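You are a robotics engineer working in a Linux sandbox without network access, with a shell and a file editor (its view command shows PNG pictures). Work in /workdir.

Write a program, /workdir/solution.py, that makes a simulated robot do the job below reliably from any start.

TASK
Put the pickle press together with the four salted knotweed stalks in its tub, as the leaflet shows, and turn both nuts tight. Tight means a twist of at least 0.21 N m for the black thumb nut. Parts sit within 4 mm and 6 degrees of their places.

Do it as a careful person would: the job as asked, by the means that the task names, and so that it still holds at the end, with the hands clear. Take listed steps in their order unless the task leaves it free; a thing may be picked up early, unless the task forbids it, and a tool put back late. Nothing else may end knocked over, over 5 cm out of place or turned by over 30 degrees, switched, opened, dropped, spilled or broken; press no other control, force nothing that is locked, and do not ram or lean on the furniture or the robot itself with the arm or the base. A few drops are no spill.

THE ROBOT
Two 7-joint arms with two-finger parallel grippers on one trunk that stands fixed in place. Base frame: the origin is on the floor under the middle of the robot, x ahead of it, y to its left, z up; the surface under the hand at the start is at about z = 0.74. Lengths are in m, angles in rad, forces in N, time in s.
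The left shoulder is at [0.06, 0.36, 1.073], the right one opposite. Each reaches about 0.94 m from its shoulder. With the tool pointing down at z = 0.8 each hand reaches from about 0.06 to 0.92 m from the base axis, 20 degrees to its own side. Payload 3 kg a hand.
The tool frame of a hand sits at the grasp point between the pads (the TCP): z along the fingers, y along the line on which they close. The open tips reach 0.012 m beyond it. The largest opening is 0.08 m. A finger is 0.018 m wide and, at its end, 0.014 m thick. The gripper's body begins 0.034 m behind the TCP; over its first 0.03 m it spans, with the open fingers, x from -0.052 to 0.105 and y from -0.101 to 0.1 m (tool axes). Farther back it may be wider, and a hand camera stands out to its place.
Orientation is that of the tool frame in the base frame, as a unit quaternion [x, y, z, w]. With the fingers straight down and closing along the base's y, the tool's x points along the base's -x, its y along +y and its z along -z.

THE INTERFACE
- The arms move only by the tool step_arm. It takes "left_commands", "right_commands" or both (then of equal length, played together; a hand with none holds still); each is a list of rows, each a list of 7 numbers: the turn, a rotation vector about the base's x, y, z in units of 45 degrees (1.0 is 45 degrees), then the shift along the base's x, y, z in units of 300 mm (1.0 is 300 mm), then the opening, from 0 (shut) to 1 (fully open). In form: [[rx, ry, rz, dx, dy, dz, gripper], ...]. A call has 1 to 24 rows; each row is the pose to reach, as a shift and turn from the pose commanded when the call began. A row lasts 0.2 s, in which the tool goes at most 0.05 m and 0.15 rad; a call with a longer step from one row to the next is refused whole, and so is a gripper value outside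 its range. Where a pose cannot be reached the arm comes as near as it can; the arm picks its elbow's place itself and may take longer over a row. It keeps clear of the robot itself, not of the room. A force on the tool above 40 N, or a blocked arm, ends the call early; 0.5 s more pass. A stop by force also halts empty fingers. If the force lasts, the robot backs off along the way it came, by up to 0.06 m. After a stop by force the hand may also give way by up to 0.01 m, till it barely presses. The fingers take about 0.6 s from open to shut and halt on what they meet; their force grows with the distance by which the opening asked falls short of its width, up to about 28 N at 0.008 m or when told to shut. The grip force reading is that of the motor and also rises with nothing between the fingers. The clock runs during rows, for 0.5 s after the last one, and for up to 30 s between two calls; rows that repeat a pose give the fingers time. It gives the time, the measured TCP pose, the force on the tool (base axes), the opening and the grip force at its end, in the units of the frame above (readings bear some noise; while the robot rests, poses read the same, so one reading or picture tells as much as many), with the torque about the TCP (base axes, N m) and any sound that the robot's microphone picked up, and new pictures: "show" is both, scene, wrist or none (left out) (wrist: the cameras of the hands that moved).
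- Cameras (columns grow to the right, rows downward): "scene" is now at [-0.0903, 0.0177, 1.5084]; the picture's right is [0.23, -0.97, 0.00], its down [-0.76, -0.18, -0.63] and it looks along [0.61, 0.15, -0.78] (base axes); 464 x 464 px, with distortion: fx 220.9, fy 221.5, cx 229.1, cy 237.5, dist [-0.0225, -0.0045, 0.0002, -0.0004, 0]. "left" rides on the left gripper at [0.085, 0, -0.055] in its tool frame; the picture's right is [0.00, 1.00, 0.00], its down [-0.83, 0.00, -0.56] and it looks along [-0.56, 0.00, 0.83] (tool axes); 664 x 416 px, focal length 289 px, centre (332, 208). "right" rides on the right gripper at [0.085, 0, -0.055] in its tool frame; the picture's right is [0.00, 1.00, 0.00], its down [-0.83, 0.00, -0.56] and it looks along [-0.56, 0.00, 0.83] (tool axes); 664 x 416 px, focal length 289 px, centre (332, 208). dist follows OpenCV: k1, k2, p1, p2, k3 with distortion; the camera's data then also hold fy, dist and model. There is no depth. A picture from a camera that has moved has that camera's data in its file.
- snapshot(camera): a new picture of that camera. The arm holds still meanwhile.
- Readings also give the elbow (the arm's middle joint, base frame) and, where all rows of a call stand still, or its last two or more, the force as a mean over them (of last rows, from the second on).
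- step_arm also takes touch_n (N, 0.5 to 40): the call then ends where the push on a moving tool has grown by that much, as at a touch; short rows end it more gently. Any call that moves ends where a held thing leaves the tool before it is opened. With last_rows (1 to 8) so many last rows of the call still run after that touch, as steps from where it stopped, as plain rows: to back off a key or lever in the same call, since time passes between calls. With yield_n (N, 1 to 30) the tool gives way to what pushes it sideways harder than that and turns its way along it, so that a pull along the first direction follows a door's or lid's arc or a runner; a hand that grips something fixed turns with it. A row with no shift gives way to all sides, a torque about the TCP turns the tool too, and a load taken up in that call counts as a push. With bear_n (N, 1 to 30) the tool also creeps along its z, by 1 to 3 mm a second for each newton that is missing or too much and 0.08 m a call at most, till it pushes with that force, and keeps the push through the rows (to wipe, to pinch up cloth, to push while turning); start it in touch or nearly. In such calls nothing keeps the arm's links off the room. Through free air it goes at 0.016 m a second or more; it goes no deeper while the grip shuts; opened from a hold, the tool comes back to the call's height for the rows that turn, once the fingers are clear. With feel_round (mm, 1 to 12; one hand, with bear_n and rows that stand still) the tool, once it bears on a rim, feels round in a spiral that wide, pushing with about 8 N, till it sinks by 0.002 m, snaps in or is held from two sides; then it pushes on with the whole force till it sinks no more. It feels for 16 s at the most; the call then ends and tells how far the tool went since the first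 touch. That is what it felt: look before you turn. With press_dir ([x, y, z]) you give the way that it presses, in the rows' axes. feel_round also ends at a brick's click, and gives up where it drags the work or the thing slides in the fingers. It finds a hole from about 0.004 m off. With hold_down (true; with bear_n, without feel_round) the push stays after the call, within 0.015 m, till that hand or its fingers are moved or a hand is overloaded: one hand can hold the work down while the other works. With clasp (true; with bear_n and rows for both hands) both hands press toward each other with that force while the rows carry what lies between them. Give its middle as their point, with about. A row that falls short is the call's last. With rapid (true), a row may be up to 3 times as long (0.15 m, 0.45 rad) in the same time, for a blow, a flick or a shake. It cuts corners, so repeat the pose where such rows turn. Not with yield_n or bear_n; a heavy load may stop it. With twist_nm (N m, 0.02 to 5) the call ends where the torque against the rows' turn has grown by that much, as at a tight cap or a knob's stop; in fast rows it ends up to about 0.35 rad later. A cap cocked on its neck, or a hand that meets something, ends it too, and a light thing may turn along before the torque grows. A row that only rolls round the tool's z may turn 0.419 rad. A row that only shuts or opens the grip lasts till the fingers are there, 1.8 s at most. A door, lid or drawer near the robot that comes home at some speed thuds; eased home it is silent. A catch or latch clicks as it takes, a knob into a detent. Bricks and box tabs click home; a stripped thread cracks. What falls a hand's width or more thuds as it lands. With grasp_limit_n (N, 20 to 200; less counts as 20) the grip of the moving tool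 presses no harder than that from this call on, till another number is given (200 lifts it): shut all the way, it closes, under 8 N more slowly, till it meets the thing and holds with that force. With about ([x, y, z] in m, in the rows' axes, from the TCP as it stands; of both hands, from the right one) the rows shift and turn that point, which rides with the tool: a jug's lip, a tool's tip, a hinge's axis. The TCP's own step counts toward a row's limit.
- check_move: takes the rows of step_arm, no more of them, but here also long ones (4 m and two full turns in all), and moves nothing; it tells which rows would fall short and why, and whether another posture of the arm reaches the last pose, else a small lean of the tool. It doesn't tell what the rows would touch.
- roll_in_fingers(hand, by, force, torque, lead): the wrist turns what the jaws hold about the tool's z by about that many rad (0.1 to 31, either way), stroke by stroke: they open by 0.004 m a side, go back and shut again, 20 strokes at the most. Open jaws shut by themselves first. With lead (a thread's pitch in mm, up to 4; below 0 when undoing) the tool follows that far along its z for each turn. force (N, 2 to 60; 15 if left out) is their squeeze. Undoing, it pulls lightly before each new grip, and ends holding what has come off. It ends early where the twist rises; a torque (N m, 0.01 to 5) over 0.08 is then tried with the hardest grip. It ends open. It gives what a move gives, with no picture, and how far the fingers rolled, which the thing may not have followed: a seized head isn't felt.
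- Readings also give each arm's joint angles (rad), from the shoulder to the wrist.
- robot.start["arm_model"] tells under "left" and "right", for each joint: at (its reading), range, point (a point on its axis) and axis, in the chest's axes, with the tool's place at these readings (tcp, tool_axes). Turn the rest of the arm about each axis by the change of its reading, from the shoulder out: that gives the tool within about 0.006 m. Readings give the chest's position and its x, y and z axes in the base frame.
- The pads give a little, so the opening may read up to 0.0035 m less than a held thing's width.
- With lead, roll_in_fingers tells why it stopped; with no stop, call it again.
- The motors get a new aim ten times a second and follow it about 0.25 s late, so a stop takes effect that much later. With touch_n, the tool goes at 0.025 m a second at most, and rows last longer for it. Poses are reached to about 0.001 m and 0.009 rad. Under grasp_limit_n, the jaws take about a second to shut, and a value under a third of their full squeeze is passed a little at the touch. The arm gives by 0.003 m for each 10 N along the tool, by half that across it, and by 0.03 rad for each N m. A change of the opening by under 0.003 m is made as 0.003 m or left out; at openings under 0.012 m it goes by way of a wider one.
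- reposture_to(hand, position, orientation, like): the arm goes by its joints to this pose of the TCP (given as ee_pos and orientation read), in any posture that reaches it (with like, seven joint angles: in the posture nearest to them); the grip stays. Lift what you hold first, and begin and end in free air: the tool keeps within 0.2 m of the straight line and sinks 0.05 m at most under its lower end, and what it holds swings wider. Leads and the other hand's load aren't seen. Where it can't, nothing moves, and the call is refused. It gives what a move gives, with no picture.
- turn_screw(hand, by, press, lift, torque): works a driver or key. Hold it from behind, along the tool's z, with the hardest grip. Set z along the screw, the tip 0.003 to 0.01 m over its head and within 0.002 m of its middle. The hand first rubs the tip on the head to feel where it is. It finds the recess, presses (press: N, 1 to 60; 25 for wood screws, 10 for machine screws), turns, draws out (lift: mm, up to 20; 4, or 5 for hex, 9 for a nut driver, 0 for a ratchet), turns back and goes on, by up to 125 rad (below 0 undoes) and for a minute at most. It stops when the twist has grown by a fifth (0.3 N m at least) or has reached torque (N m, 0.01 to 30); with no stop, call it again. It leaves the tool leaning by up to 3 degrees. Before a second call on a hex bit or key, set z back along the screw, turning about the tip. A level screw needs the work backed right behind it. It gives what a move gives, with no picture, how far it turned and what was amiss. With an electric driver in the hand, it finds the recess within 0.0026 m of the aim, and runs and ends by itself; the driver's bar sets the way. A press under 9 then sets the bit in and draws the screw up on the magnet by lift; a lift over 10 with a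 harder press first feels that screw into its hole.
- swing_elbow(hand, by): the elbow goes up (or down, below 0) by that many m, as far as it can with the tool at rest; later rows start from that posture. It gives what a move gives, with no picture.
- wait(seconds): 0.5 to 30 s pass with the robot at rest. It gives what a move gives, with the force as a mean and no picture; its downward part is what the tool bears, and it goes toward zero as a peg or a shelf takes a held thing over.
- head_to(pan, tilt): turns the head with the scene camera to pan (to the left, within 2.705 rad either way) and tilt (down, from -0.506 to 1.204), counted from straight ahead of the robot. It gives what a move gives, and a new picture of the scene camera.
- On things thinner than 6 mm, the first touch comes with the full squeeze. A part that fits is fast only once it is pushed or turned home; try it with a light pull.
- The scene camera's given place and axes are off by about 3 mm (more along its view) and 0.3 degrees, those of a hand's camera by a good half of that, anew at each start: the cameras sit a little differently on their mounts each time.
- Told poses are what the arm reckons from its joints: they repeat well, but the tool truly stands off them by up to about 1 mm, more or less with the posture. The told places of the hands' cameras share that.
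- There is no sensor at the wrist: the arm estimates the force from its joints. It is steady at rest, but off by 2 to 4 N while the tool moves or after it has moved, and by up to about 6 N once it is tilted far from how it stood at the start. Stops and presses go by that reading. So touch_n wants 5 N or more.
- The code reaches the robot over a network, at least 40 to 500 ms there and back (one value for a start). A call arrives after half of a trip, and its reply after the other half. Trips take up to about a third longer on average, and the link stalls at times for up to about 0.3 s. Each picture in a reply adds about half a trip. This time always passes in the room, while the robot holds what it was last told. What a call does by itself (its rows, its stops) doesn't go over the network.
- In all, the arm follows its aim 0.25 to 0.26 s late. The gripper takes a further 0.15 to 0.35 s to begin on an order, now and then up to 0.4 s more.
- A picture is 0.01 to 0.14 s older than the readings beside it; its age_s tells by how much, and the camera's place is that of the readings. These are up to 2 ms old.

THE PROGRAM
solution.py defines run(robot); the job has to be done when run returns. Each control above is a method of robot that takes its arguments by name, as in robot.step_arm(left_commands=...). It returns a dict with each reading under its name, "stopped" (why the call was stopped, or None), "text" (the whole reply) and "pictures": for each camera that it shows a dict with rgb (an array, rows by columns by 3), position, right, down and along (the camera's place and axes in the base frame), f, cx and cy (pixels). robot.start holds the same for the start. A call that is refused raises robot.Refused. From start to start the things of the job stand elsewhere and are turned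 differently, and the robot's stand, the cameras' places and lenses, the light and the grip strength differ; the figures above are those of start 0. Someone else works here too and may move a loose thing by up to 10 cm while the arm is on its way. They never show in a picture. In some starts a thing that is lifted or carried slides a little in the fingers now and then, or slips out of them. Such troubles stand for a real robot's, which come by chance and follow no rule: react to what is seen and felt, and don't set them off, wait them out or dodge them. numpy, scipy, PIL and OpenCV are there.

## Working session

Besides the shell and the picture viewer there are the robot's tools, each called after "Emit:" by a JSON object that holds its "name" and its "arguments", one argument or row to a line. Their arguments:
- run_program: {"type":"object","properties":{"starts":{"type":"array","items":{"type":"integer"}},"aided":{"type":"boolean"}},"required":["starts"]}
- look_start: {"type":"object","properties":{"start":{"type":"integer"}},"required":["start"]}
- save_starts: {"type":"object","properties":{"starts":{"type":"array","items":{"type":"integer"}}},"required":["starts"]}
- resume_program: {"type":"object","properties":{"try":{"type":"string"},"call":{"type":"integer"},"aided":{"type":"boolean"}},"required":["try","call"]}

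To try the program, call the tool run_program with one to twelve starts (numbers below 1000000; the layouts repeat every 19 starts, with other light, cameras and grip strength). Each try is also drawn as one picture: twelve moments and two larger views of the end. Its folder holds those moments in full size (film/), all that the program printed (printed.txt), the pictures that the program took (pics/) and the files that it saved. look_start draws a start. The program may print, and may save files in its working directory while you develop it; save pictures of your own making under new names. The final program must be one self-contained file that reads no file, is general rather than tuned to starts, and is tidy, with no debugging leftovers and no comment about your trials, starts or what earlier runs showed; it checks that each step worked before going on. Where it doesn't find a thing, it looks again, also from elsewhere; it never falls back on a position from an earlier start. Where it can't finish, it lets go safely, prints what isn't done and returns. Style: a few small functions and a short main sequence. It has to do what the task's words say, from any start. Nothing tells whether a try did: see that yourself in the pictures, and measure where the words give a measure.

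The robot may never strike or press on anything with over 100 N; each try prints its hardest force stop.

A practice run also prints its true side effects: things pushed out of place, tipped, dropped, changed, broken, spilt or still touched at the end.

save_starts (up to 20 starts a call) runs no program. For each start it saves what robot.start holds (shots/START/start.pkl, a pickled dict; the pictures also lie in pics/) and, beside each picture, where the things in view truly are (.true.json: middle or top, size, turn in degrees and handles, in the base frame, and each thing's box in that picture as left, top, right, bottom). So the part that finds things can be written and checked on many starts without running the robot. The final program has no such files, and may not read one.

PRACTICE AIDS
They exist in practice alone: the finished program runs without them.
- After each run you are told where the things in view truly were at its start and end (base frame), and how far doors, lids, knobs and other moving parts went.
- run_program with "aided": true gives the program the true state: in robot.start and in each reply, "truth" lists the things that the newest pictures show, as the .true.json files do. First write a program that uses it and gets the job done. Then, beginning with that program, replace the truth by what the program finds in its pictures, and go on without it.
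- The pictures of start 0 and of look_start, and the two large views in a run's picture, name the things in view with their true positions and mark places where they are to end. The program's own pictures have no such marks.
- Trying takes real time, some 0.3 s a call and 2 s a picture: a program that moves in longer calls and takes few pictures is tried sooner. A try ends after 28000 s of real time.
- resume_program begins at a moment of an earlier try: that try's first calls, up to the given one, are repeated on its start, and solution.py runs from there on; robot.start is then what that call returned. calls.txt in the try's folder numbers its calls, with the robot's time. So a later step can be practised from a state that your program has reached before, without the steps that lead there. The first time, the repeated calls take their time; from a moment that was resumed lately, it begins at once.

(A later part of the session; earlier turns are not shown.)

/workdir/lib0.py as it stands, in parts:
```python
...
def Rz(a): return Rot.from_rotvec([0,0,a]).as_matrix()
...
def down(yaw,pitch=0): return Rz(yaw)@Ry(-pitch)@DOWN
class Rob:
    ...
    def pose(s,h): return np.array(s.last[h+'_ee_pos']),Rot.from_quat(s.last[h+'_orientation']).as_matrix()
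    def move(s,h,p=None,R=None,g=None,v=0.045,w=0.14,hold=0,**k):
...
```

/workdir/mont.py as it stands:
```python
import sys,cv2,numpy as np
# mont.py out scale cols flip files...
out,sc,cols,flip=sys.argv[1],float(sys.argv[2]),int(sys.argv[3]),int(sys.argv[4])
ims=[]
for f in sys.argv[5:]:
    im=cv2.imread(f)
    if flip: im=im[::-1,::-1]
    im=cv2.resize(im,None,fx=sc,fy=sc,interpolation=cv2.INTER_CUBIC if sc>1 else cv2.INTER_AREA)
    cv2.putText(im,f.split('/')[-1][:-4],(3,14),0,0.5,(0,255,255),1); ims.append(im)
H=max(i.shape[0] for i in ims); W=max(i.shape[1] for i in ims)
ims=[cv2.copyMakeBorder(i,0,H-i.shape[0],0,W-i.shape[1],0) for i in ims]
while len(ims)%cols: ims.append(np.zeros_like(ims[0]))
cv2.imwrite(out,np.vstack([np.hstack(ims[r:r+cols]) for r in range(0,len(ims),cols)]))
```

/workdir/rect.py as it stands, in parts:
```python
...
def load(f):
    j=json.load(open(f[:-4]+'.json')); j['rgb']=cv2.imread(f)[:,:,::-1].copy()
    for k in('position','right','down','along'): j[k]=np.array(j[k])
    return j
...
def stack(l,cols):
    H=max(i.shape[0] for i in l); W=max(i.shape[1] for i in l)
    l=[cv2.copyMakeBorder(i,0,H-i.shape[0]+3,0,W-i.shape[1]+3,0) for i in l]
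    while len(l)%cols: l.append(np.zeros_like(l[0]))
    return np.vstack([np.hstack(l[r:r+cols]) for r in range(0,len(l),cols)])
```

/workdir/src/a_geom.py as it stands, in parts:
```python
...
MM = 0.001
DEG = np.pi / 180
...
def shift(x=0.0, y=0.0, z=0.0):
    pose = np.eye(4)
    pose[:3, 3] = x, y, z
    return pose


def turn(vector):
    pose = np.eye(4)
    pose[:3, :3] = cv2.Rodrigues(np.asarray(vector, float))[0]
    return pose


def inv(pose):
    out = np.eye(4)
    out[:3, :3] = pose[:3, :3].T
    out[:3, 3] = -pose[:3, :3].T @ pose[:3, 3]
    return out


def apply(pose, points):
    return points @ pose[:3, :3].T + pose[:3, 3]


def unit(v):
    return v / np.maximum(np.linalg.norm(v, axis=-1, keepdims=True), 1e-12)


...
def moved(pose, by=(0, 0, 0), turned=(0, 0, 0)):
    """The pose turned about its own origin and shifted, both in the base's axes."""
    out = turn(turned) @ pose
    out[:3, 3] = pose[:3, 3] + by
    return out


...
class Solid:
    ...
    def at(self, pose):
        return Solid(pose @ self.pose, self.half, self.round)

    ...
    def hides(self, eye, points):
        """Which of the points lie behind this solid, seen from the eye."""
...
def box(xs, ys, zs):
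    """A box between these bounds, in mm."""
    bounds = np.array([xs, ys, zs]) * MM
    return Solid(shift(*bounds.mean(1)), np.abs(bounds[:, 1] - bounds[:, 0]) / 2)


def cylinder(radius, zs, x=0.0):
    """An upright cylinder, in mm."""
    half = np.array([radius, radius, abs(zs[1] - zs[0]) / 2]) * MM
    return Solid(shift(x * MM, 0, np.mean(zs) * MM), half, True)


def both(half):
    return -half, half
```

View /workdir/v/a.png

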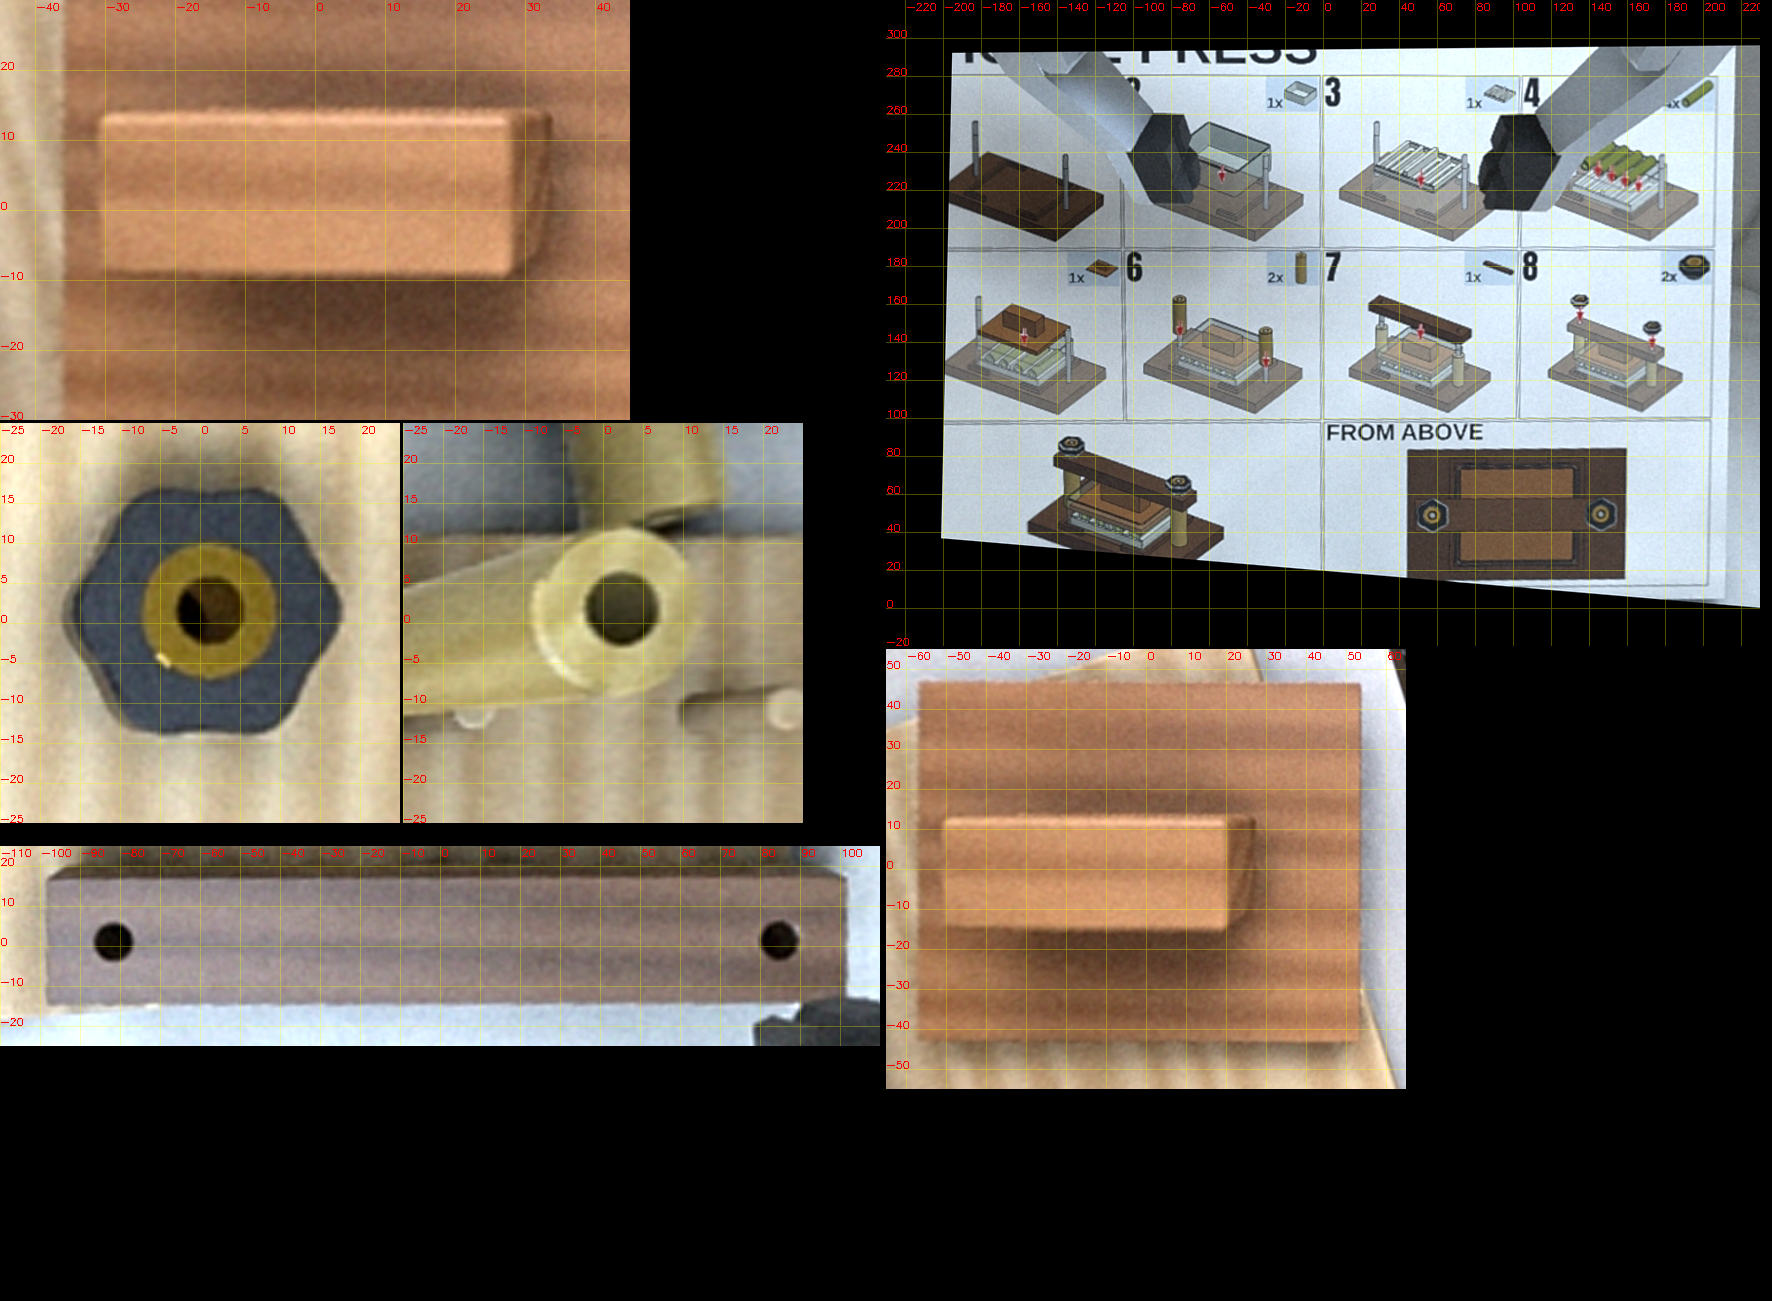

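```bash
cd /workdir; cat > dev_ba.py <<'E'
exec(open('src/a_geom.py').read())
import json,glob,sys,pickle
def line(a,b,n):
    a,b=np.array(a,float)*MM,np.array(b,float)*MM
    t=(np.arange(n)+.5)/n; t=0.04+0.92*t
    return np.hstack([a+t[:,None]*(b-a),np.tile(unit(b-a),(n,1))])
def rectangle(xs,ys,z,n=(16,16)):
    return np.vstack([line((xs[0],y,z),(xs[1],y,z),n[0]) for y in ys]+[line((x,ys[0],z),(x,ys[1],z),n[1]) for x in xs])
def ring(r,z,x=0,n=24,lobe=0):
    a=np.arange(n)*2*np.pi/n
    def f(a): q=r+lobe*np.cos(6*a); return np.stack([x+q*np.cos(a),q*np.sin(a),0*a+z],1)*MM
    return np.hstack([f(a),unit(f(a+1e-3)-f(a-1e-3))])
def posts(xs,ys,zs,n=3): return np.vstack([line((x,y,zs[0]),(x,y,zs[1]),n) for x in xs for y in ys])
def build(k,d):
    if k=='base':
        S=[box(both(d['L']),both(d['W']),(0,d['H']))]; E=[rectangle(both(d['L']),both(d['W']),d['H'],(30,20)),rectangle(both(d['L']),both(d['W']),0,(30,20))]; C=[]
        for s in(-1,1):
            S+=[box((s*d['fi'],s*d['fo']),both(d['go']),(d['H'],d['fh'])),cylinder(d['r'],(d['H'],d['top']),s*d['rx'])]
            E+=[line((s*d['fi'],-50,d['fh']),(s*d['fi'],50,d['fh']),16),line((s*d['fo'],-55,d['fh']),(s*d['fo'],55,d['fh']),16),ring(d['rt'],d['top'],s*d['rx'],12)]
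            C+=[(s*d['rx'],d['r'],25,112,20)]
            for t in(-1,1):
                S+=[box((s*30,s*d['fi']),(t*d['gi'],t*d['go']),(d['H'],d['fh']))]
                E+=[line((s*32,t*d['gi'],d['fh']),(s*60,t*d['gi'],d['fh']),6),line((s*32,t*d['go'],d['fh']),(s*65,t*d['go'],d['fh']),6)]
        return S,np.vstack(E),C
    if k=='tub':
        return [],np.vstack([rectangle(both(d['L']),both(d['W']),d['H']),rectangle(both(d['l']),both(d['w']),d['h']),rectangle(both(d['Lb']),both(d['Wb']),0)]),[]
    if k=='grid':
        S=[box(both(d['L']),both(d['W']),(0,d['f'])),box(both(d['c']),both(d['cw']),(0,d['H']))]
        E=[rectangle(both(d['L']),both(d['W']),d['h']),rectangle(both(d['c']),both(d['cw']),d['H'],(1,14))]
        for s in(-1,1):
            S+=[box((s*d['a0'],s*d['a1']),both(d['W']),(0,d['h'])),box((s*d['b0'],s*d['L']),both(d['W']),(0,d['h'])),box(both(d['L']),(s*d['w'],s*d['W']),(0,d['h']))]
            E+=[line((s*d[a],-38,d['h']),(s*d[a],38,d['h']),12) for a in('a0','a1','b0')]
            E+=[line((s*a,t*d['w'],d['h']),(s*b,t*d['w'],d['h']),3) for a,b in((4,21),(29,46)) for t in(-1,1)]
            E+=[rectangle((s*d[a]-d['s'],s*d[a]+d['s']),both(d['sl']),d['f'],(1,9)) for a in('p0','p1')]
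        return S,np.vstack(E),[]
    if k=='plate':
        return [box(both(d['L']),both(d['W']),(0,d['h'])),box(both(d['l']),both(d['w']),(0,d['H']))],np.vstack([rectangle(both(d['L']),both(d['W']),d['h']),rectangle(both(d['L']),both(d['W']),0),rectangle(both(d['l']),both(d['w']),d['H'],(10,4))]),[]
    if k=='bar':
        return [box(both(d['L']),both(d['W']),(0,d['H']))],np.vstack([rectangle(both(d['L']),both(d['W']),z,(30,6)) for z in(0,d['H'])]+[ring(d['r'],d['H'],s*d['x']) for s in(-1,1)]),[]
    if k in('sleeve','stalk'):
        return [cylinder(d['R'],both(d['H']))],np.vstack([ring(r,z) for r in(d['R'],d['r']) for z in both(d['H'])]),[(0,d['R'],-d['H']+2,d['H']-2,14)]
    if k=='nut':
        return [cylinder(d['R']-1.2,(d['h'],d['H'])),cylinder(d['hub'],(0,d['h']))],np.vstack([ring(d['R'],z,0,48,d['lobe']) for z in(d['h'],d['Hk'])]+[ring(d['r'],d['H']),ring(d['b'],d['H']),ring(d['hub'],0)]),[]
    if k=='leaflet':
        T=turn([np.pi/2-d['lean']*DEG,0,0])
        E=np.vstack([rectangle(both(d['W']),(0,d['L']),0,(40,30)),rectangle((d['x0'],d['x1']),(d['y0'],d['y1']),0)])
        return [],np.hstack([apply(T,E[:,:3]),E[:,3:]@T[:3,:3].T]),[]
    if k in('board','fboard'):
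        return [box(both(d['L']),both(d['W']),(0,d['H']))],np.vstack([rectangle(both(d['L']),both(d['W']),z,(30,30)) for z in(0,d['H'])]),[]
D=dict(base=dict(L=107.5,W=65,H=20,fi=62.5,fo=67.5,gi=52.5,go=57.5,fh=26,r=4,rx=83.5,top=116,rt=3.4),
 tub=dict(L=60,W=50,H=45,l=57.5,w=47.5,h=2.5,Lb=60,Wb=50),
 grid=dict(L=55.5,W=44.5,f=4,c=3,cw=44,H=19,h=12,a0=22,a1=28,b0=49,w=41.5,s=2,sl=30,p0=12.7,p1=38),
 plate=dict(L=55.5,W=45,h=8,l=30,w=11.5,H=36),bar=dict(L=100,W=16,H=16,r=4.7,x=83.5),
 sleeve=dict(R=10.4,r=4.6,H=30.7),stalk=dict(R=8.5,r=3.5,H=37),nut=dict(R=15.7,lobe=0.9,h=7,H=17,Hk=15.5,hub=8.3,r=4.2,b=8.3),
 leaflet=dict(lean=34,W=210,L=322,x0=44,x1=158,y0=12,y1=81),board=dict(L=150,W=125,H=9),fboard=dict(L=65,W=125,H=9))
def P(x,y,z,yaw): return shift(x,y,z)@turn([0,0,yaw*DEG])
LY=turn([0,np.pi/2,0])
parts=[['base',P(.461,-.004,.74,-5)],['tub',P(.489,.353,.749,-88)],['grid',P(.359,.35,.749,-88)],['plate',P(.346,.179,.749,163)],['bar',P(.465,-.259,.749,-5)],
['sleeve',P(.456,-.171,.7797,0)],['sleeve',P(.511,-.113,.7504,100)@LY],['nut',P(.405,-.18,.749,0)],['nut',P(.291,-.043,.74,-18+30)],
['stalk',P(.442,.202,.7575,-88)@LY],['stalk',P(.47,.203,.7575,-88)@LY],['stalk',P(.6,.258,.7485,93)@LY],['leaflet',P(.721,-.014,.74,-86)@shift(0,-.0965,0)],['board',P(.427,.277,.74,-88)],['fboard',P(.435,-.21,.74,-90)]]
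sa=np.arctan2(85,125)
MOUNT=np.eye(4); MOUNT[:3,3]=.085,0,-.055; al=np.array([-np.sin(sa),0,np.cos(sa)]); MOUNT[:3,:3]=np.array([Y,np.cross(al,Y),al]).T
def fingers(w):
    o=[]
    for s in(-1,1):
        a=w/2/MM
        o+=[box(both(10),(s*(a-1),s*(a+16)),(-8,13)),box(both(11),(s*(a+6),s*(a+23)),(-18,-6)),box(both(12),(s*(a+8),s*(a+28)),(-40,-16))]
    return o
class V:
    def __init__(s,f):
        j=json.load(open(f[:-4]+'.json')); s.name=f; s.rgb=cv2.imread(f)[:,:,::-1].astype(np.float32); s.img=cv2.GaussianBlur(s.rgb,(0,0),0.7)
        s.T0=np.eye(4); s.T0[:3,:3]=Rotation.from_matrix(np.array([j['right'],j['down'],j['along']]).T).as_matrix(); s.T0[:3,3]=j['position']; s.f=j['f']; s.c=np.array([j['cx'],j['cy']]); s.hand='left' if 'left' in f else 'right'
        s.e=np.zeros(6)
    def T(s,cal): e=cal[s.hand]+s.e; return s.T0@shift(*e[:3])@turn(e[3:])
    def proj(s,T,Xw): q=apply(inv(T),Xw); return s.c+s.f*q[:,:2]/q[:,2:],q[:,2]
def samples(k,d,T,eye):
    S,E,C=build(k,d); e=apply(inv(T),eye); o=[E]
    for x,r,z0,z1,n in C:
        v=e[:2]/MM-[x,0]; a=np.arctan2(v[1],v[0]); b=np.arccos(min(1,r/np.linalg.norm(v)))
        for q in(a-b,a+b): o.append(line((x+r*np.cos(q),r*np.sin(q),z0),(x+r*np.cos(q),r*np.sin(q),z1),n))
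    E=np.vstack(o); return apply(T,E[:,:3]),E[:,3:]@T[:3,:3].T
def search(v,u,n,R):
    s=np.arange(-R-1,R+1.01,.5); t=np.array([-n[:,1],n[:,0]]).T
    prof=0
    for a in(-2,-1,0,1,2):
        q=(u[:,None]+s[None,:,None]*n[:,None]+a*t[:,None]).astype(np.float32); prof=prof+cv2.remap(v.img,q[...,0],q[...,1],cv2.INTER_LINEAR,borderMode=cv2.BORDER_REPLICATE)/5
    dd=prof[:,2:]-prof[:,:-2]; m=dd.mean(2,keepdims=True); g=np.sqrt(m[...,0]**2+3*((dd-m)**2).sum(2)); s=s[1:-1]
    pk=(g[:,1:-1]>=g[:,:-2])&(g[:,1:-1]>g[:,2:]); sc=pk*np.sqrt(g[:,1:-1])*np.exp(-.5*(s[1:-1]/(R*.7))**2); i=sc.argmax(1)+1; r=np.arange(len(u))
    a,b,c=g[r,i-1],g[r,i],g[r,i+1]; off=s[i]+.25*(a-c)/np.minimum(a-2*b+c,-1e-6)
    return off,b*(sc.max(1)>0)/(prof.mean((1,2))+20)
if __name__=='__main__':
    files=[f for f in sorted(glob.glob('runs/002_start0/pics/0*[ht].png')) if '000_' not in f]+[f for f in sorted(glob.glob('runs/003_start0/pics/0*[ht].png')) if 32<=int(f.split('/')[-1][:3])<=72]
    views=[V(f) for f in files]; cal={'left':np.zeros(6),'right':np.zeros(6)}
    names=[(k,a) for k in D for a in D[k]]; D0={k:dict(D[k]) for k in D}; nd=len(names); npar=nd+6*len(parts)+12+6*len(views)
    tot=np.zeros(npar)
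    for it,R in enumerate([8,8,6,6,5,4,4,3,3,3,2,2,2,2]):
        H=np.zeros((npar,npar)); b=np.zeros(npar); allS=[s.at(T) for k,T in parts for s in build(k,D[k])[0]]; st={}
        for vi,v in enumerate(views):
            Tc=v.T(cal); eye=Tc[:3,3]; occ=allS+[s.at(v.T0@inv(MOUNT)) for s in fingers(.08)]; v.draw=[]
            for pi,(k,T) in enumerate(parts):
                Xw,Tn=samples(k,D[k],T,eye); u,z=v.proj(Tc,Xw); ok=(z>.03)&(z<.45)&(u>4).all(1)&(u<[660,412]).all(1)
                if ok.sum()<5: continue
                for s in occ: ok&=~s.hides(eye,Xw)
                t=v.proj(Tc,Xw+Tn*1e-4)[0]-u; ok&=np.linalg.norm(t,axis=1)>.3*1e-4*v.f/z
                if ok.sum()<5: continue
                t=unit(t[ok]); n=np.array([t[:,1],-t[:,0]]).T; u=u[ok]; Xo=Xw[ok]
                off,g=search(v,u,n,R); w=(g>.015)*np.minimum(g/.05,1)/(1+(off/(R*.25))**2)
                A=np.stack([((v.proj(Tc,Xo+e*1e-5)[0]-u)*n).sum(1)/1e-5 for e in np.eye(3)],1)
                J=np.zeros((len(u),npar))
                J[:,nd+6*pi:nd+6*pi+6]=np.hstack([A,np.cross(Xo-T[:3,3],A)])
                Jc=-np.hstack([A@Tc[:3,:3],np.cross(Xo-eye,A)@Tc[:3,:3]]); o=nd+6*len(parts); h=6*(v.hand=='right'); J[:,o+h:o+h+6]=Jc; J[:,o+12+6*vi:o+18+6*vi]=Jc
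                for j,(kk,a) in enumerate(names):
                    if kk==k: d=dict(D[k]); d[a]+=.01; J[:,j]=((samples(k,d,T,eye)[0][ok]-Xo)*A).sum(1)/.01
                H+=J.T@(J*w[:,None]); b+=J.T@(w*off); st.setdefault(k,[]).extend(np.abs(off[g>.015])); v.draw.append((u,n,off,g))
        sig=np.concatenate([[(.02 if it<3 else 1.0)*(3 if k=='leaflet' else 1) for k,a in names]]+[[.002,.002,.0003 if k!='leaflet' else .002,.002,.002,.03] if k not in('stalk','sleeve') else [.002,.002,.0005,.03,.03,.03] for k,T in parts]+[[.002]*3+[.003]*3]*2+[[.0003]*3+[.0006]*3]*len(views))/1.5
        dx=np.linalg.solve(H+np.diag(1/sig**2),b-tot/sig**2); tot+=dx
        for j,(k,a) in enumerate(names): D[k][a]+=dx[j]
        for pi,p in enumerate(parts): e=dx[nd+6*pi:nd+6*pi+6]; p[1]=moved(p[1],e[:3],e[3:])
        o=nd+6*len(parts); cal['left']+=dx[o:o+6]; cal['right']+=dx[o+6:o+12]
        for vi,v in enumerate(views): v.e+=dx[o+12+6*vi:o+18+6*vi]
    print({k:round(float(np.median(x)),2) for k,x in st.items()})
    for k in D: print(k,{a:round(float(x),1) for a,x in D[k].items()})
    for k,T in parts: print(k,T[:3,3].round(4),np.degrees(np.arctan2(T[1,0],T[0,0])).round(2),T[:3,2].round(3))
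    print({h:(c*1000).round(2) for h,c in cal.items()}); print('view rms',(np.sqrt(np.mean([v.e**2 for v in views],0))*1000).round(2))
    pickle.dump((D,parts,cal),open('ba.pkl','wb'))
    for v in views:
        im=cv2.resize(np.clip(v.rgb[:,:,::-1]*1.3,0,255).astype(np.uint8),None,fx=2,fy=2,interpolation=cv2.INTER_CUBIC)
        for u,n,off,g in v.draw:
            for p,o,q in zip(u,off,g): cv2.circle(im,tuple(((p+.5)*2-.5).round().astype(int)),1,(0,255,0) if q>.015 and abs(o)<.8 else (0,0,255),-1)
        cv2.imwrite('v/ba_'+v.name.split('/')[1][:3]+'_'+v.name.split('/')[-1],im)
E
time python3 dev_ba.py
```

```text
{'leaflet': 0.19, 'base': 0.23, 'tub': 0.44, 'plate': 0.23, 'bar': 0.14, 'sleeve': 0.29, 'nut': 0.21, 'stalk': 0.31, 'board': 0.33, 'fboard': 0.22, 'grid': 0.26}
base {'L': 106.7, 'W': 64.6, 'H': 19.0, 'fi': 61.3, 'fo': 66.1, 'gi': 51.2, 'go': 56.2, 'fh': 27.0, 'r': 3.8, 'rx': 82.9, 'top': 114.7, 'rt': 3.9}
tub {'L': 59.1, 'W': 48.8, 'H': 45.1, 'l': 57.6, 'w': 48.0, 'h': 0.1, 'Lb': 57.7, 'Wb': 48.1}
grid {'L': 55.3, 'W': 44.0, 'f': 4.1, 'c': 3.3, 'cw': 42.2, 'H': 19.0, 'h': 11.9, 'a0': 22.7, 'a1': 29.2, 'b0': 48.8, 'w': 40.9, 's': 1.9, 'sl': 30.0, 'p0': 13.0, 'p1': 39.0}
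plate {'L': 55.4, 'W': 45.0, 'h': 7.1, 'l': 29.4, 'w': 11.9, 'H': 34.3}
bar {'L': 99.7, 'W': 15.7, 'H': 15.7, 'r': 4.6, 'x': 82.9}
sleeve {'R': 10.3, 'r': 4.3, 'H': 30.3}
stalk {'R': 8.2, 'r': 3.7, 'H': 36.7}
nut {'R': 15.9, 'lobe': 0.9, 'h': 7.9, 'H': 17.0, 'Hk': 15.7, 'hub': 9.3, 'r': 3.9, 'b': 8.3}
leaflet {'lean': 31.6, 'W': 204.6, 'L': 322.0, 'x0': 43.0, 'x1': 156.6, 'y0': 10.7, 'y1': 79.4}
board {'L': 150.1, 'W': 125.1, 'H': 7.1}
fboard {'L': 64.3, 'W': 124.2, 'H': 8.2}
base [ 0.4618 -0.0031  0.7396] -4.5 [-0.  0.  1.]
tub [0.488  0.3528 0.7491] -88.52 [0.002 0.    1.   ]
grid [0.3587 0.3496 0.749 ] -88.39 [ 0.001 -0.002  1.   ]
plate [0.3464 0.1795 0.7495] 163.09 [-0.001 -0.001  1.   ]
bar [ 0.4657 -0.2582  0.7488] -4.84 [ 0. -0.  1.]
sleeve [ 0.4566 -0.1703  0.7797] 0.0 [-0.002 -0.     1.   ]
sleeve [ 0.5111 -0.1123  0.7496] 100.01 [-0.179  0.984  0.003]
nut [ 0.4056 -0.1793  0.749 ] 0.03 [-0. -0.  1.]
nut [ 0.2914 -0.0423  0.7401] 11.89 [ 0. -0.  1.]
stalk [0.4423 0.2022 0.7573] 92.98 [ 0.028 -1.    -0.001]
stalk [0.4702 0.203  0.7573] 92.93 [ 0.029 -1.    -0.003]
stalk [0.6003 0.2584 0.7483] 94.4 [-0.049  0.999  0.001]
leaflet [ 0.625  -0.0217  0.7453] -85.76 [-0.     0.002  1.   ]
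board [0.4268 0.2772 0.7401] -88.37 [-0.001  0.003  1.   ]
fboard [ 0.4356 -0.2093  0.74  ] -89.95 [ 0.    -0.001  1.   ]
{'left': array([ 2.37, -1.14, -1.12,  0.17,  3.95, -3.6 ]), 'right': array([-0.99, -0.96,  1.2 ,  0.35,  1.19, -0.94])}
view rms [0.21 0.16 0.13 0.2  0.27 0.25]
real	0m25.993s
user	0m44.277s
sys	0m1.215s
```

```bash
cd /workdir; python3 mont.py v/a.png 0.7 2 1 v/ba_003_{039_right,049_right,057_left,068_left}.png v/ba_002_{013_right,034_left}.png
```

```text
(no output)
```

View /workdir/v/a.png

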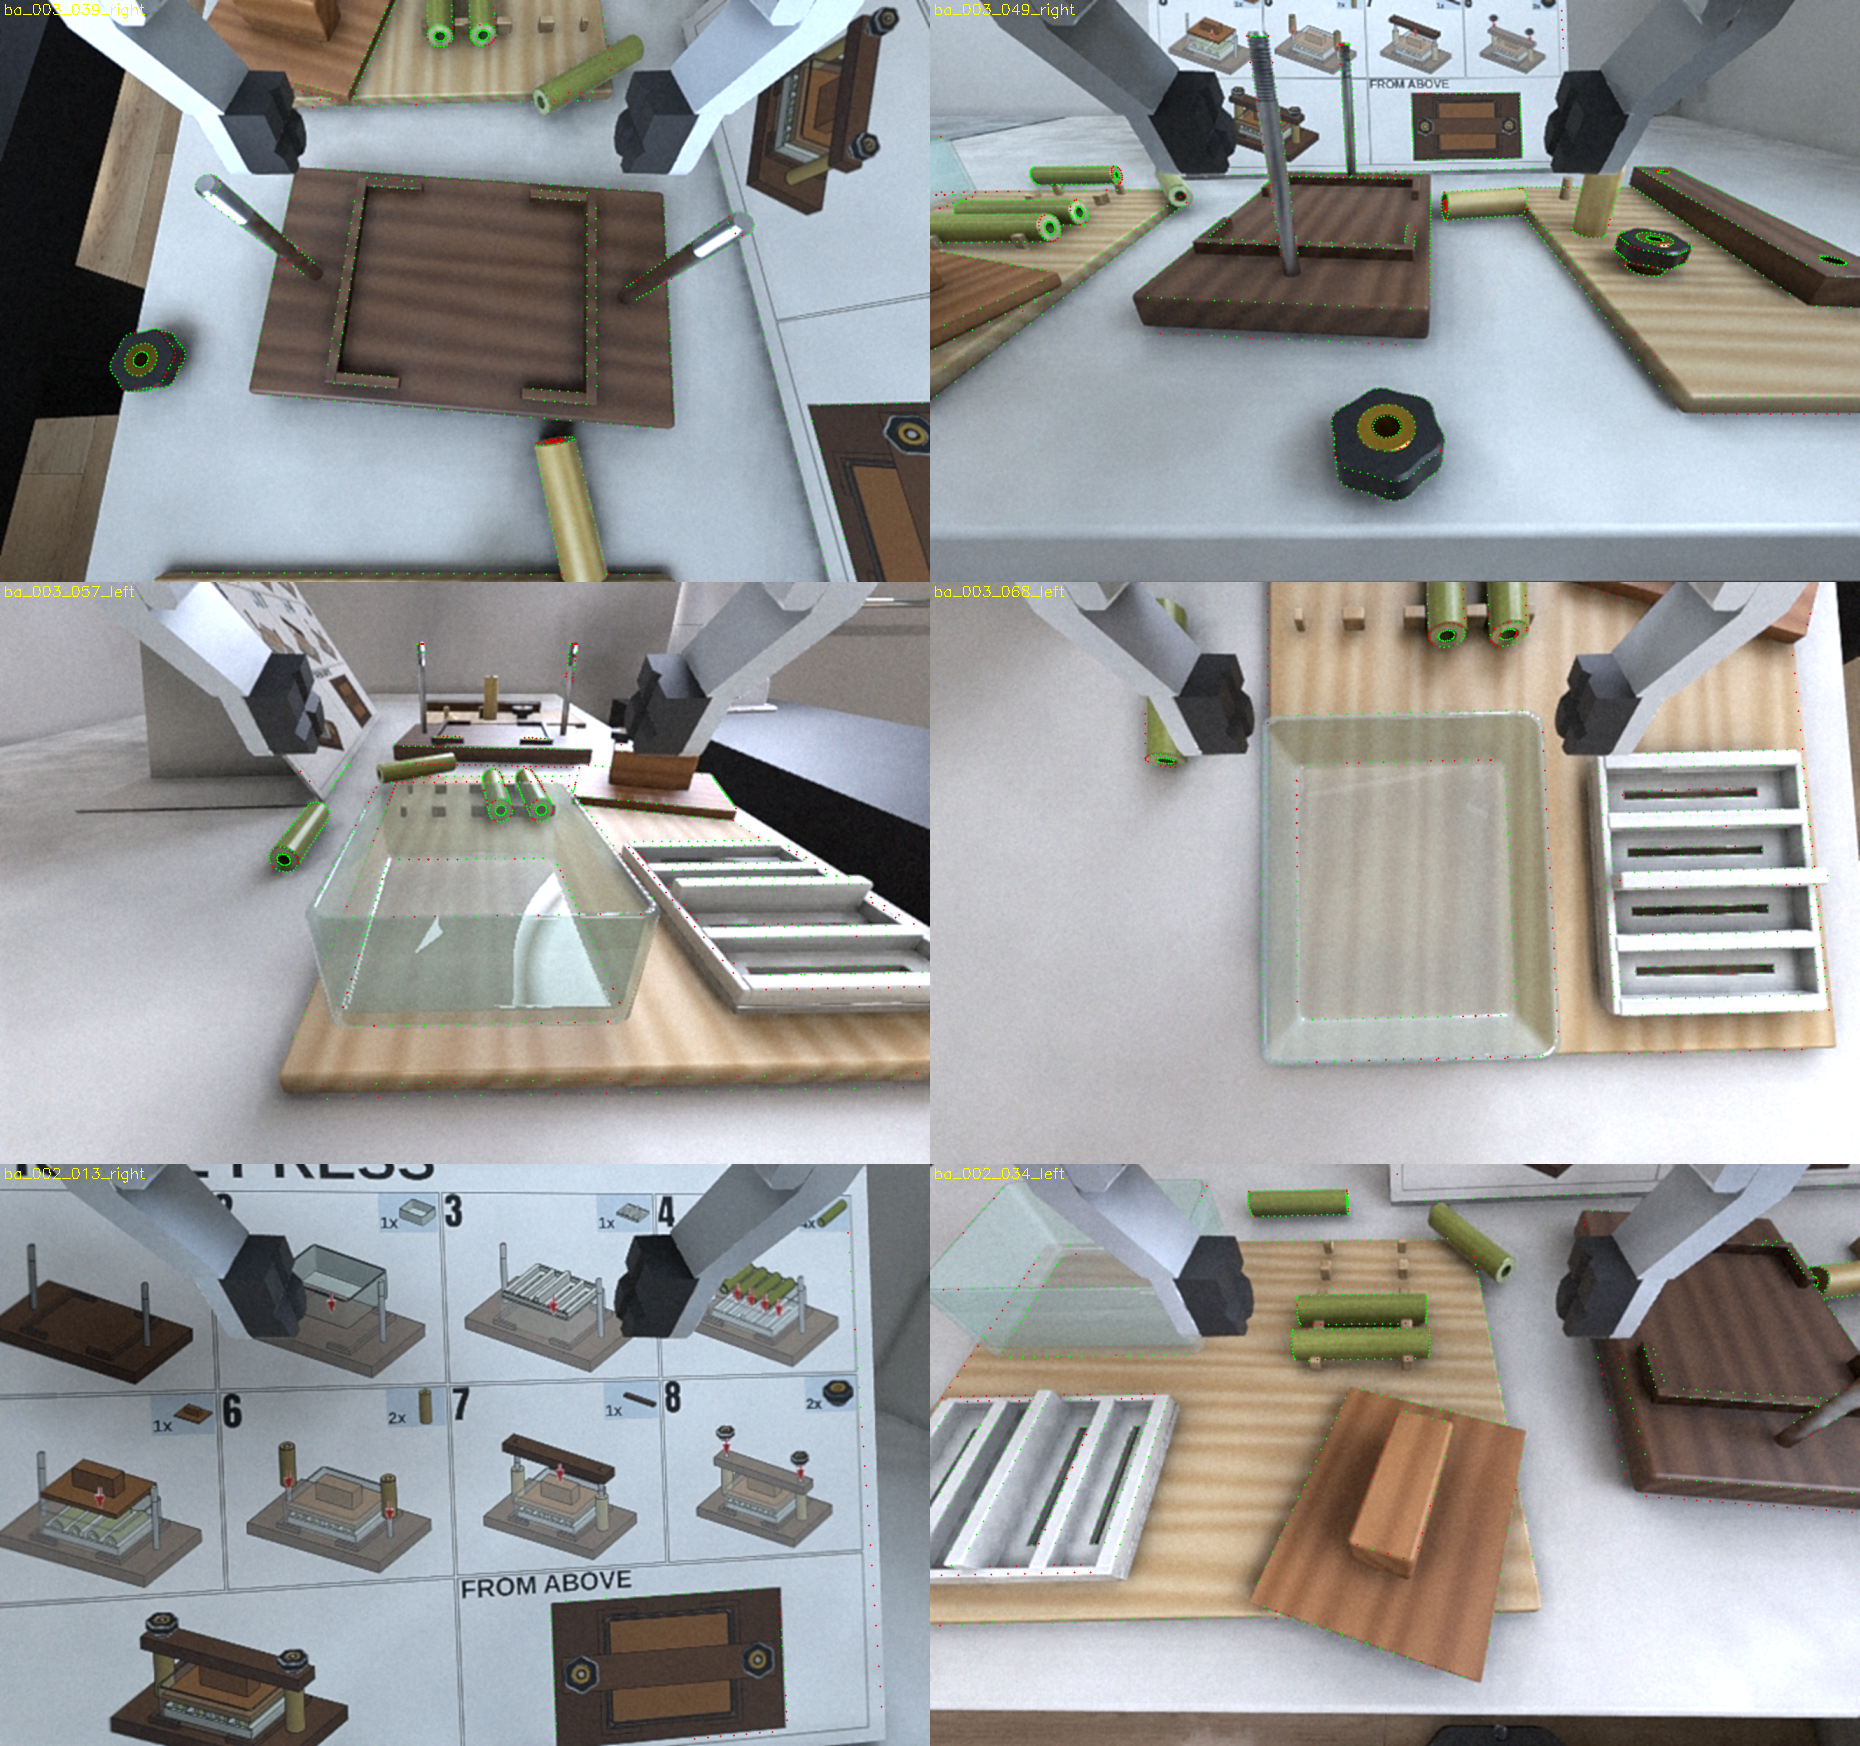

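```bash
cd /workdir; cat lib0.py > solution.py; cat >> solution.py <<'E'
def run(robot):
    b=Rob(robot); rad=np.radians
    B=np.array([0.4618,-0.0031,0]); by=rad(-4.5)
    def at(x,y,z): return B+Rz(by)@[x,y,z]
    def info(h,tag):
        l=b.last; print(tag,l['t'],l[h+'_ee_pos'],l[h+'_orientation'],'F',l[h+'_wrist_force'],'w',l[h+'_gripper_width'],l[h+'_gripper_force'],l['stopped'],{k:v for k,v in l.items() if not k.startswith(('left_','right_','chest','head','t','pic','stopped','left joints','right joints'))})
    def tr(name):
        print('   ',[(t['centre'],t['yaw'],t['tilt']) for t in b.tr if name in t['name']])
    def snap(h): b.tr=b.snap(h)['truth']
    def pick(h,p,yaw,op,name):
        p=np.array(p); R=down(rad(yaw))
        b.move(h,[p[0],p[1],0.93],R,g=op); b.move(h,p+[0,0,0.05],R); snap(h); b.move(h,p+[0,0,0.015],R); b.move(h,p,R,touch_n=6); info(h,'down '+name)
        b.move(h,g=0,hold=1); info(h,'shut'); b.move(h,p+[0,0,0.02],R,v=0.01); b.move(h,[p[0],p[1],0.95],R); snap(h); info(h,'up')
    def place(h,p,yaw,op,name,hov=0.03):
        R=down(rad(yaw)); b.move(h,[p[0],p[1],0.95],R); b.move(h,p+[0,0,hov],R); b.move(h,p+[0,0,hov],R); info(h,'hover %s'%(p+[0,0,hov]).round(4)); snap(h)
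        b.move(h,p,R,touch_n=6); info(h,'placed '+name)
        if op is None: return
        b.move(h,g=op,hold=1); b.move(h,b.pose(h)[0]+[0,0,0.08]); snap(h); tr(name); b.move(h,[p[0],p[1],0.95],R)
    b.move('right',[0.4,-0.4,1.05])
    h='left'
    pick(h,[0.488+0.0487,0.354,0.787],-88.5,0.4,'tub'); place(h,at(0,0.0487,0.797-0.001),-4.5,0.3,'tub',0.02)
    pick(h,[0.3587+0.03,0.3496+0.0008,0.749+0.007+0.012],1.6,0.15,'grid'); place(h,at(0,-0.03,0.7615+0.019-0.002),-94.5,0.15,'grid',0.055)
    for p,yaw,x in[([0.4423,0.2022,0.7573],1.6,0.039),([0.4702,0.203,0.7573],1.6,0.013),([0.6003,0.2584,0.7483],2.8,-0.013),([0.537,0.135,0.757],-57,-0.039)]:
        pick(h,np.array(p)+[0,0,0.012],yaw,1,'stalk'); place(h,at(x,0,0.804+0.013),-4.5,1,'stalk',0.015)
    pick(h,[0.3464,0.1795,0.749+0.032],-16.9,0.6,'plate'); place(h,at(0,0,0.7825+0.032-0.002),-4.5,0.5,'plate',0.035)
    b.move('left',[0.4,0.4,1.05])
    h='right'
    pick(h,[0.4566,-0.1703,0.8125],0,0.5,'sleeve'); place(h,at(-0.083,0,0.825),-4.5,0.4,'sleeve',0.11)
    pick(h,[0.4657,-0.2582,0.765],-4.84,0.6,'bar'); place(h,at(0,0,0.834),-4.5,0.6,'bar',0.06)
    pick(h,[0.4056,-0.1793,0.767],0,0.55,'nut'); place(h,at(-0.083,0,0.868),-4.5,None,'nut',0.03)
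    for i in range(2):
        b.last=robot.roll_in_fingers(hand=h,by=6.28,lead=1.25,force=15,torque=0.25); info(h,'roll'); print(b.last['text'][:0]); snap(h); tr('nut')
E
```

```text
(no output)
```

Emit:
{"name": "run_program", "arguments": {
  "starts": [0],
  "aided": true
}}

```text
start 0: the program ran to its end; ended at 297 s after 182 calls; force stops 0; side effects: none; picture: runs/004_start0/film.png
truly, at the start (base frame, m): press base middle [0.461, -0.004, 0.798], turned -5.0 degrees; pickle tub middle [0.489, 0.353, 0.771], turned -88.0 degrees; drain grid middle [0.359, 0.35, 0.758], turned -88.0 degrees; pressing plate middle [0.346, 0.179, 0.767], turned 163.0 degrees; salted knotweed stalk middle [0.442, 0.202, 0.757], turned -88.0 degrees; salted knotweed stalk middle [0.47, 0.203, 0.757], turned -88.0 degrees; salted knotweed stalk middle [0.537, 0.135, 0.757], turned -147.0 degrees; salted knotweed stalk middle [0.6, 0.258, 0.748], turned 93.0 degrees; press bar middle [0.465, -0.259, 0.757], turned -5.0 degrees; bamboo sleeve middle [0.511, -0.113, 0.75], turned 10.0 degrees; bamboo sleeve middle [0.456, -0.171, 0.78], turned -70.0 degrees; black thumb nut middle [0.405, -0.18, 0.757], turned 90.0 degrees; black thumb nut middle [0.291, -0.043, 0.748], turned -18.0 degrees; pickle press leaflet middle [0.721, -0.014, 0.873], turned -86.0 degrees; pickling board middle [0.427, 0.277, 0.749], turned -88.0 degrees; fittings board middle [0.435, -0.21, 0.753], turned -90.0 degrees
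truly, at the end (base frame, m): press base middle [0.461, -0.004, 0.798], turned -4.0 degrees; pickle tub middle [0.461, -0.003, 0.782], turned -4.0 degrees; drain grid middle [0.462, -0.004, 0.773], turned 176.0 degrees; pressing plate middle [0.461, -0.004, 0.803], turned 176.0 degrees; press bar middle [0.46, -0.004, 0.829], turned -4.0 degrees; bamboo sleeve middle [0.511, -0.113, 0.75], turned 10.0 degrees; bamboo sleeve middle [0.378, 0.003, 0.791], turned -73.0 degrees; black thumb nut middle [0.378, 0.002, 0.851], turned 87.0 degrees; black thumb nut middle [0.291, -0.043, 0.748], turned -18.0 degrees; fittings board middle [0.435, -0.21, 0.753], turned -90.0 degrees; pickling board middle [0.427, 0.277, 0.749], turned -88.0 degrees; pickle press leaflet middle [0.721, -0.014, 0.873], turned -86.0 degrees
 w 0.019 28.1 None {}
placed sleeve 190.6 [0.3793, 0.0039, 0.8245] [0.037, 0.999, 0.003, 0.001] F [-1.2, 0.9, -0.1] w 0.0189 27.9 None {}
    [([0.511, -0.113, 0.75], 10.0, 90), ([0.379, 0.004, 0.791], -73.0, 0)]
down bar 201.3 [0.4655, -0.2581, 0.7647] [0.043, 0.999, -0.001, 0.002] F [-1.0, 1.0, -0.2] w 0.0479 0.0 None {}
shut 203.4 [0.4657, -0.2581, 0.7649] [0.039, 0.999, 0.003, 0.002] F [-1.4, 1.4, -0.7] w 0.0316 28.1 None {}
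up 206.4 [0.4648, -0.2582, 0.9488] [0.044, 0.999, 0.001, -0.003] F [1.8, -1.0, -0.7] w 0.0316 28.2 None {}
hover [ 0.4618 -0.0031  0.894 ] 211.0 [0.4626, -0.0041, 0.8936] [0.041, 0.999, 0.0, -0.001] F [1.5, 1.4, -1.7] w 0.0316 27.9 None {}
STOP stopped in row 2 (right hand): the force on the tool changed by as much as was asked; the commanded pose now lies on the row's line, as far along as the tool got
short right [ 0.462 -0.003  0.834] [ 0.461 -0.003  0.837]  position: [-0.0001, -0.0003, 1.073]
chest axes: [[1.0, 0.0, 0.0001], [0.0, 1.0, 0.0], [-0.0001, 0.0, 1.0]]
head pan, tilt: [0.236, 0.895]
stopped in row 2 (right hand): the force on the tool changed by as much as was asked; the commanded pose now lies on the row's line, as far along as the tool got
placed bar 214.8 [0.4613, -0.0034, 0.837] [0.037, 0.999, 0.0, -0.002] F [0.4, 1.7, 0.7] w 0.0316 27.7 stopped in row 2 (right hand): the force on the tool changed by as much as was asked; the commanded pose now lies on the row's line, as far along as the tool got {}
    [([0.461, -0.004, 0.829], -5.0, 0)]
down nut 225.4 [0.4062, -0.1795, 0.7664] [0.001, 1.0, 0.001, -0.001] F [1.1, 0.7, -0.7] w 0.0436 0.0 None {}
shut 227.1 [0.406, -0.1795, 0.7664] [0.001, 1.0, 0.001, -0.001] F [1.1, 0.7, -0.6] w 0.0322 27.6 None {}
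up 230.1 [0.4054, -0.1791, 0.9494] [-0.003, 1.0, 0.0, 0.003] F [0.2, 2.1, -1.6] w 0.0322 28.1 None {}
hover [0.3791 0.0034 0.898 ] 236.1 [0.3789, 0.0036, 0.8973] [0.04, 0.999, -0.002, 0.0] F [0.9, 1.8, -0.8] w 0.0322 27.7 None {}
placed nut 238.4 [0.3792, 0.0034, 0.8687] [0.036, 0.999, 0.003, -0.002] F [0.7, 1.1, -0.7] w 0.0322 28.1 None {}
roll 267.0 [0.3786, 0.0033, 0.8669] [0.036, 0.999, 0.001, -0.001] F [1.4, -0.2, -0.1] w 0.0503 0.0 None {'fingers rolled': 6.283, 'strokes': 3}

    [([0.378, 0.003, 0.852], 86.0, 0), ([0.291, -0.043, 0.748], -18.0, 0)]
roll 296.9 [0.3781, 0.0031, 0.8653] [0.037, 0.999, 0.004, 0.005] F [0.8, 0.6, 0.1] w 0.0503 0.0 None {'fingers rolled': 6.283, 'strokes': 3}

    [([0.378, 0.002, 0.851], 87.0, 0), ([0.291, -0.043, 0.748], -18.0, 0)]
```

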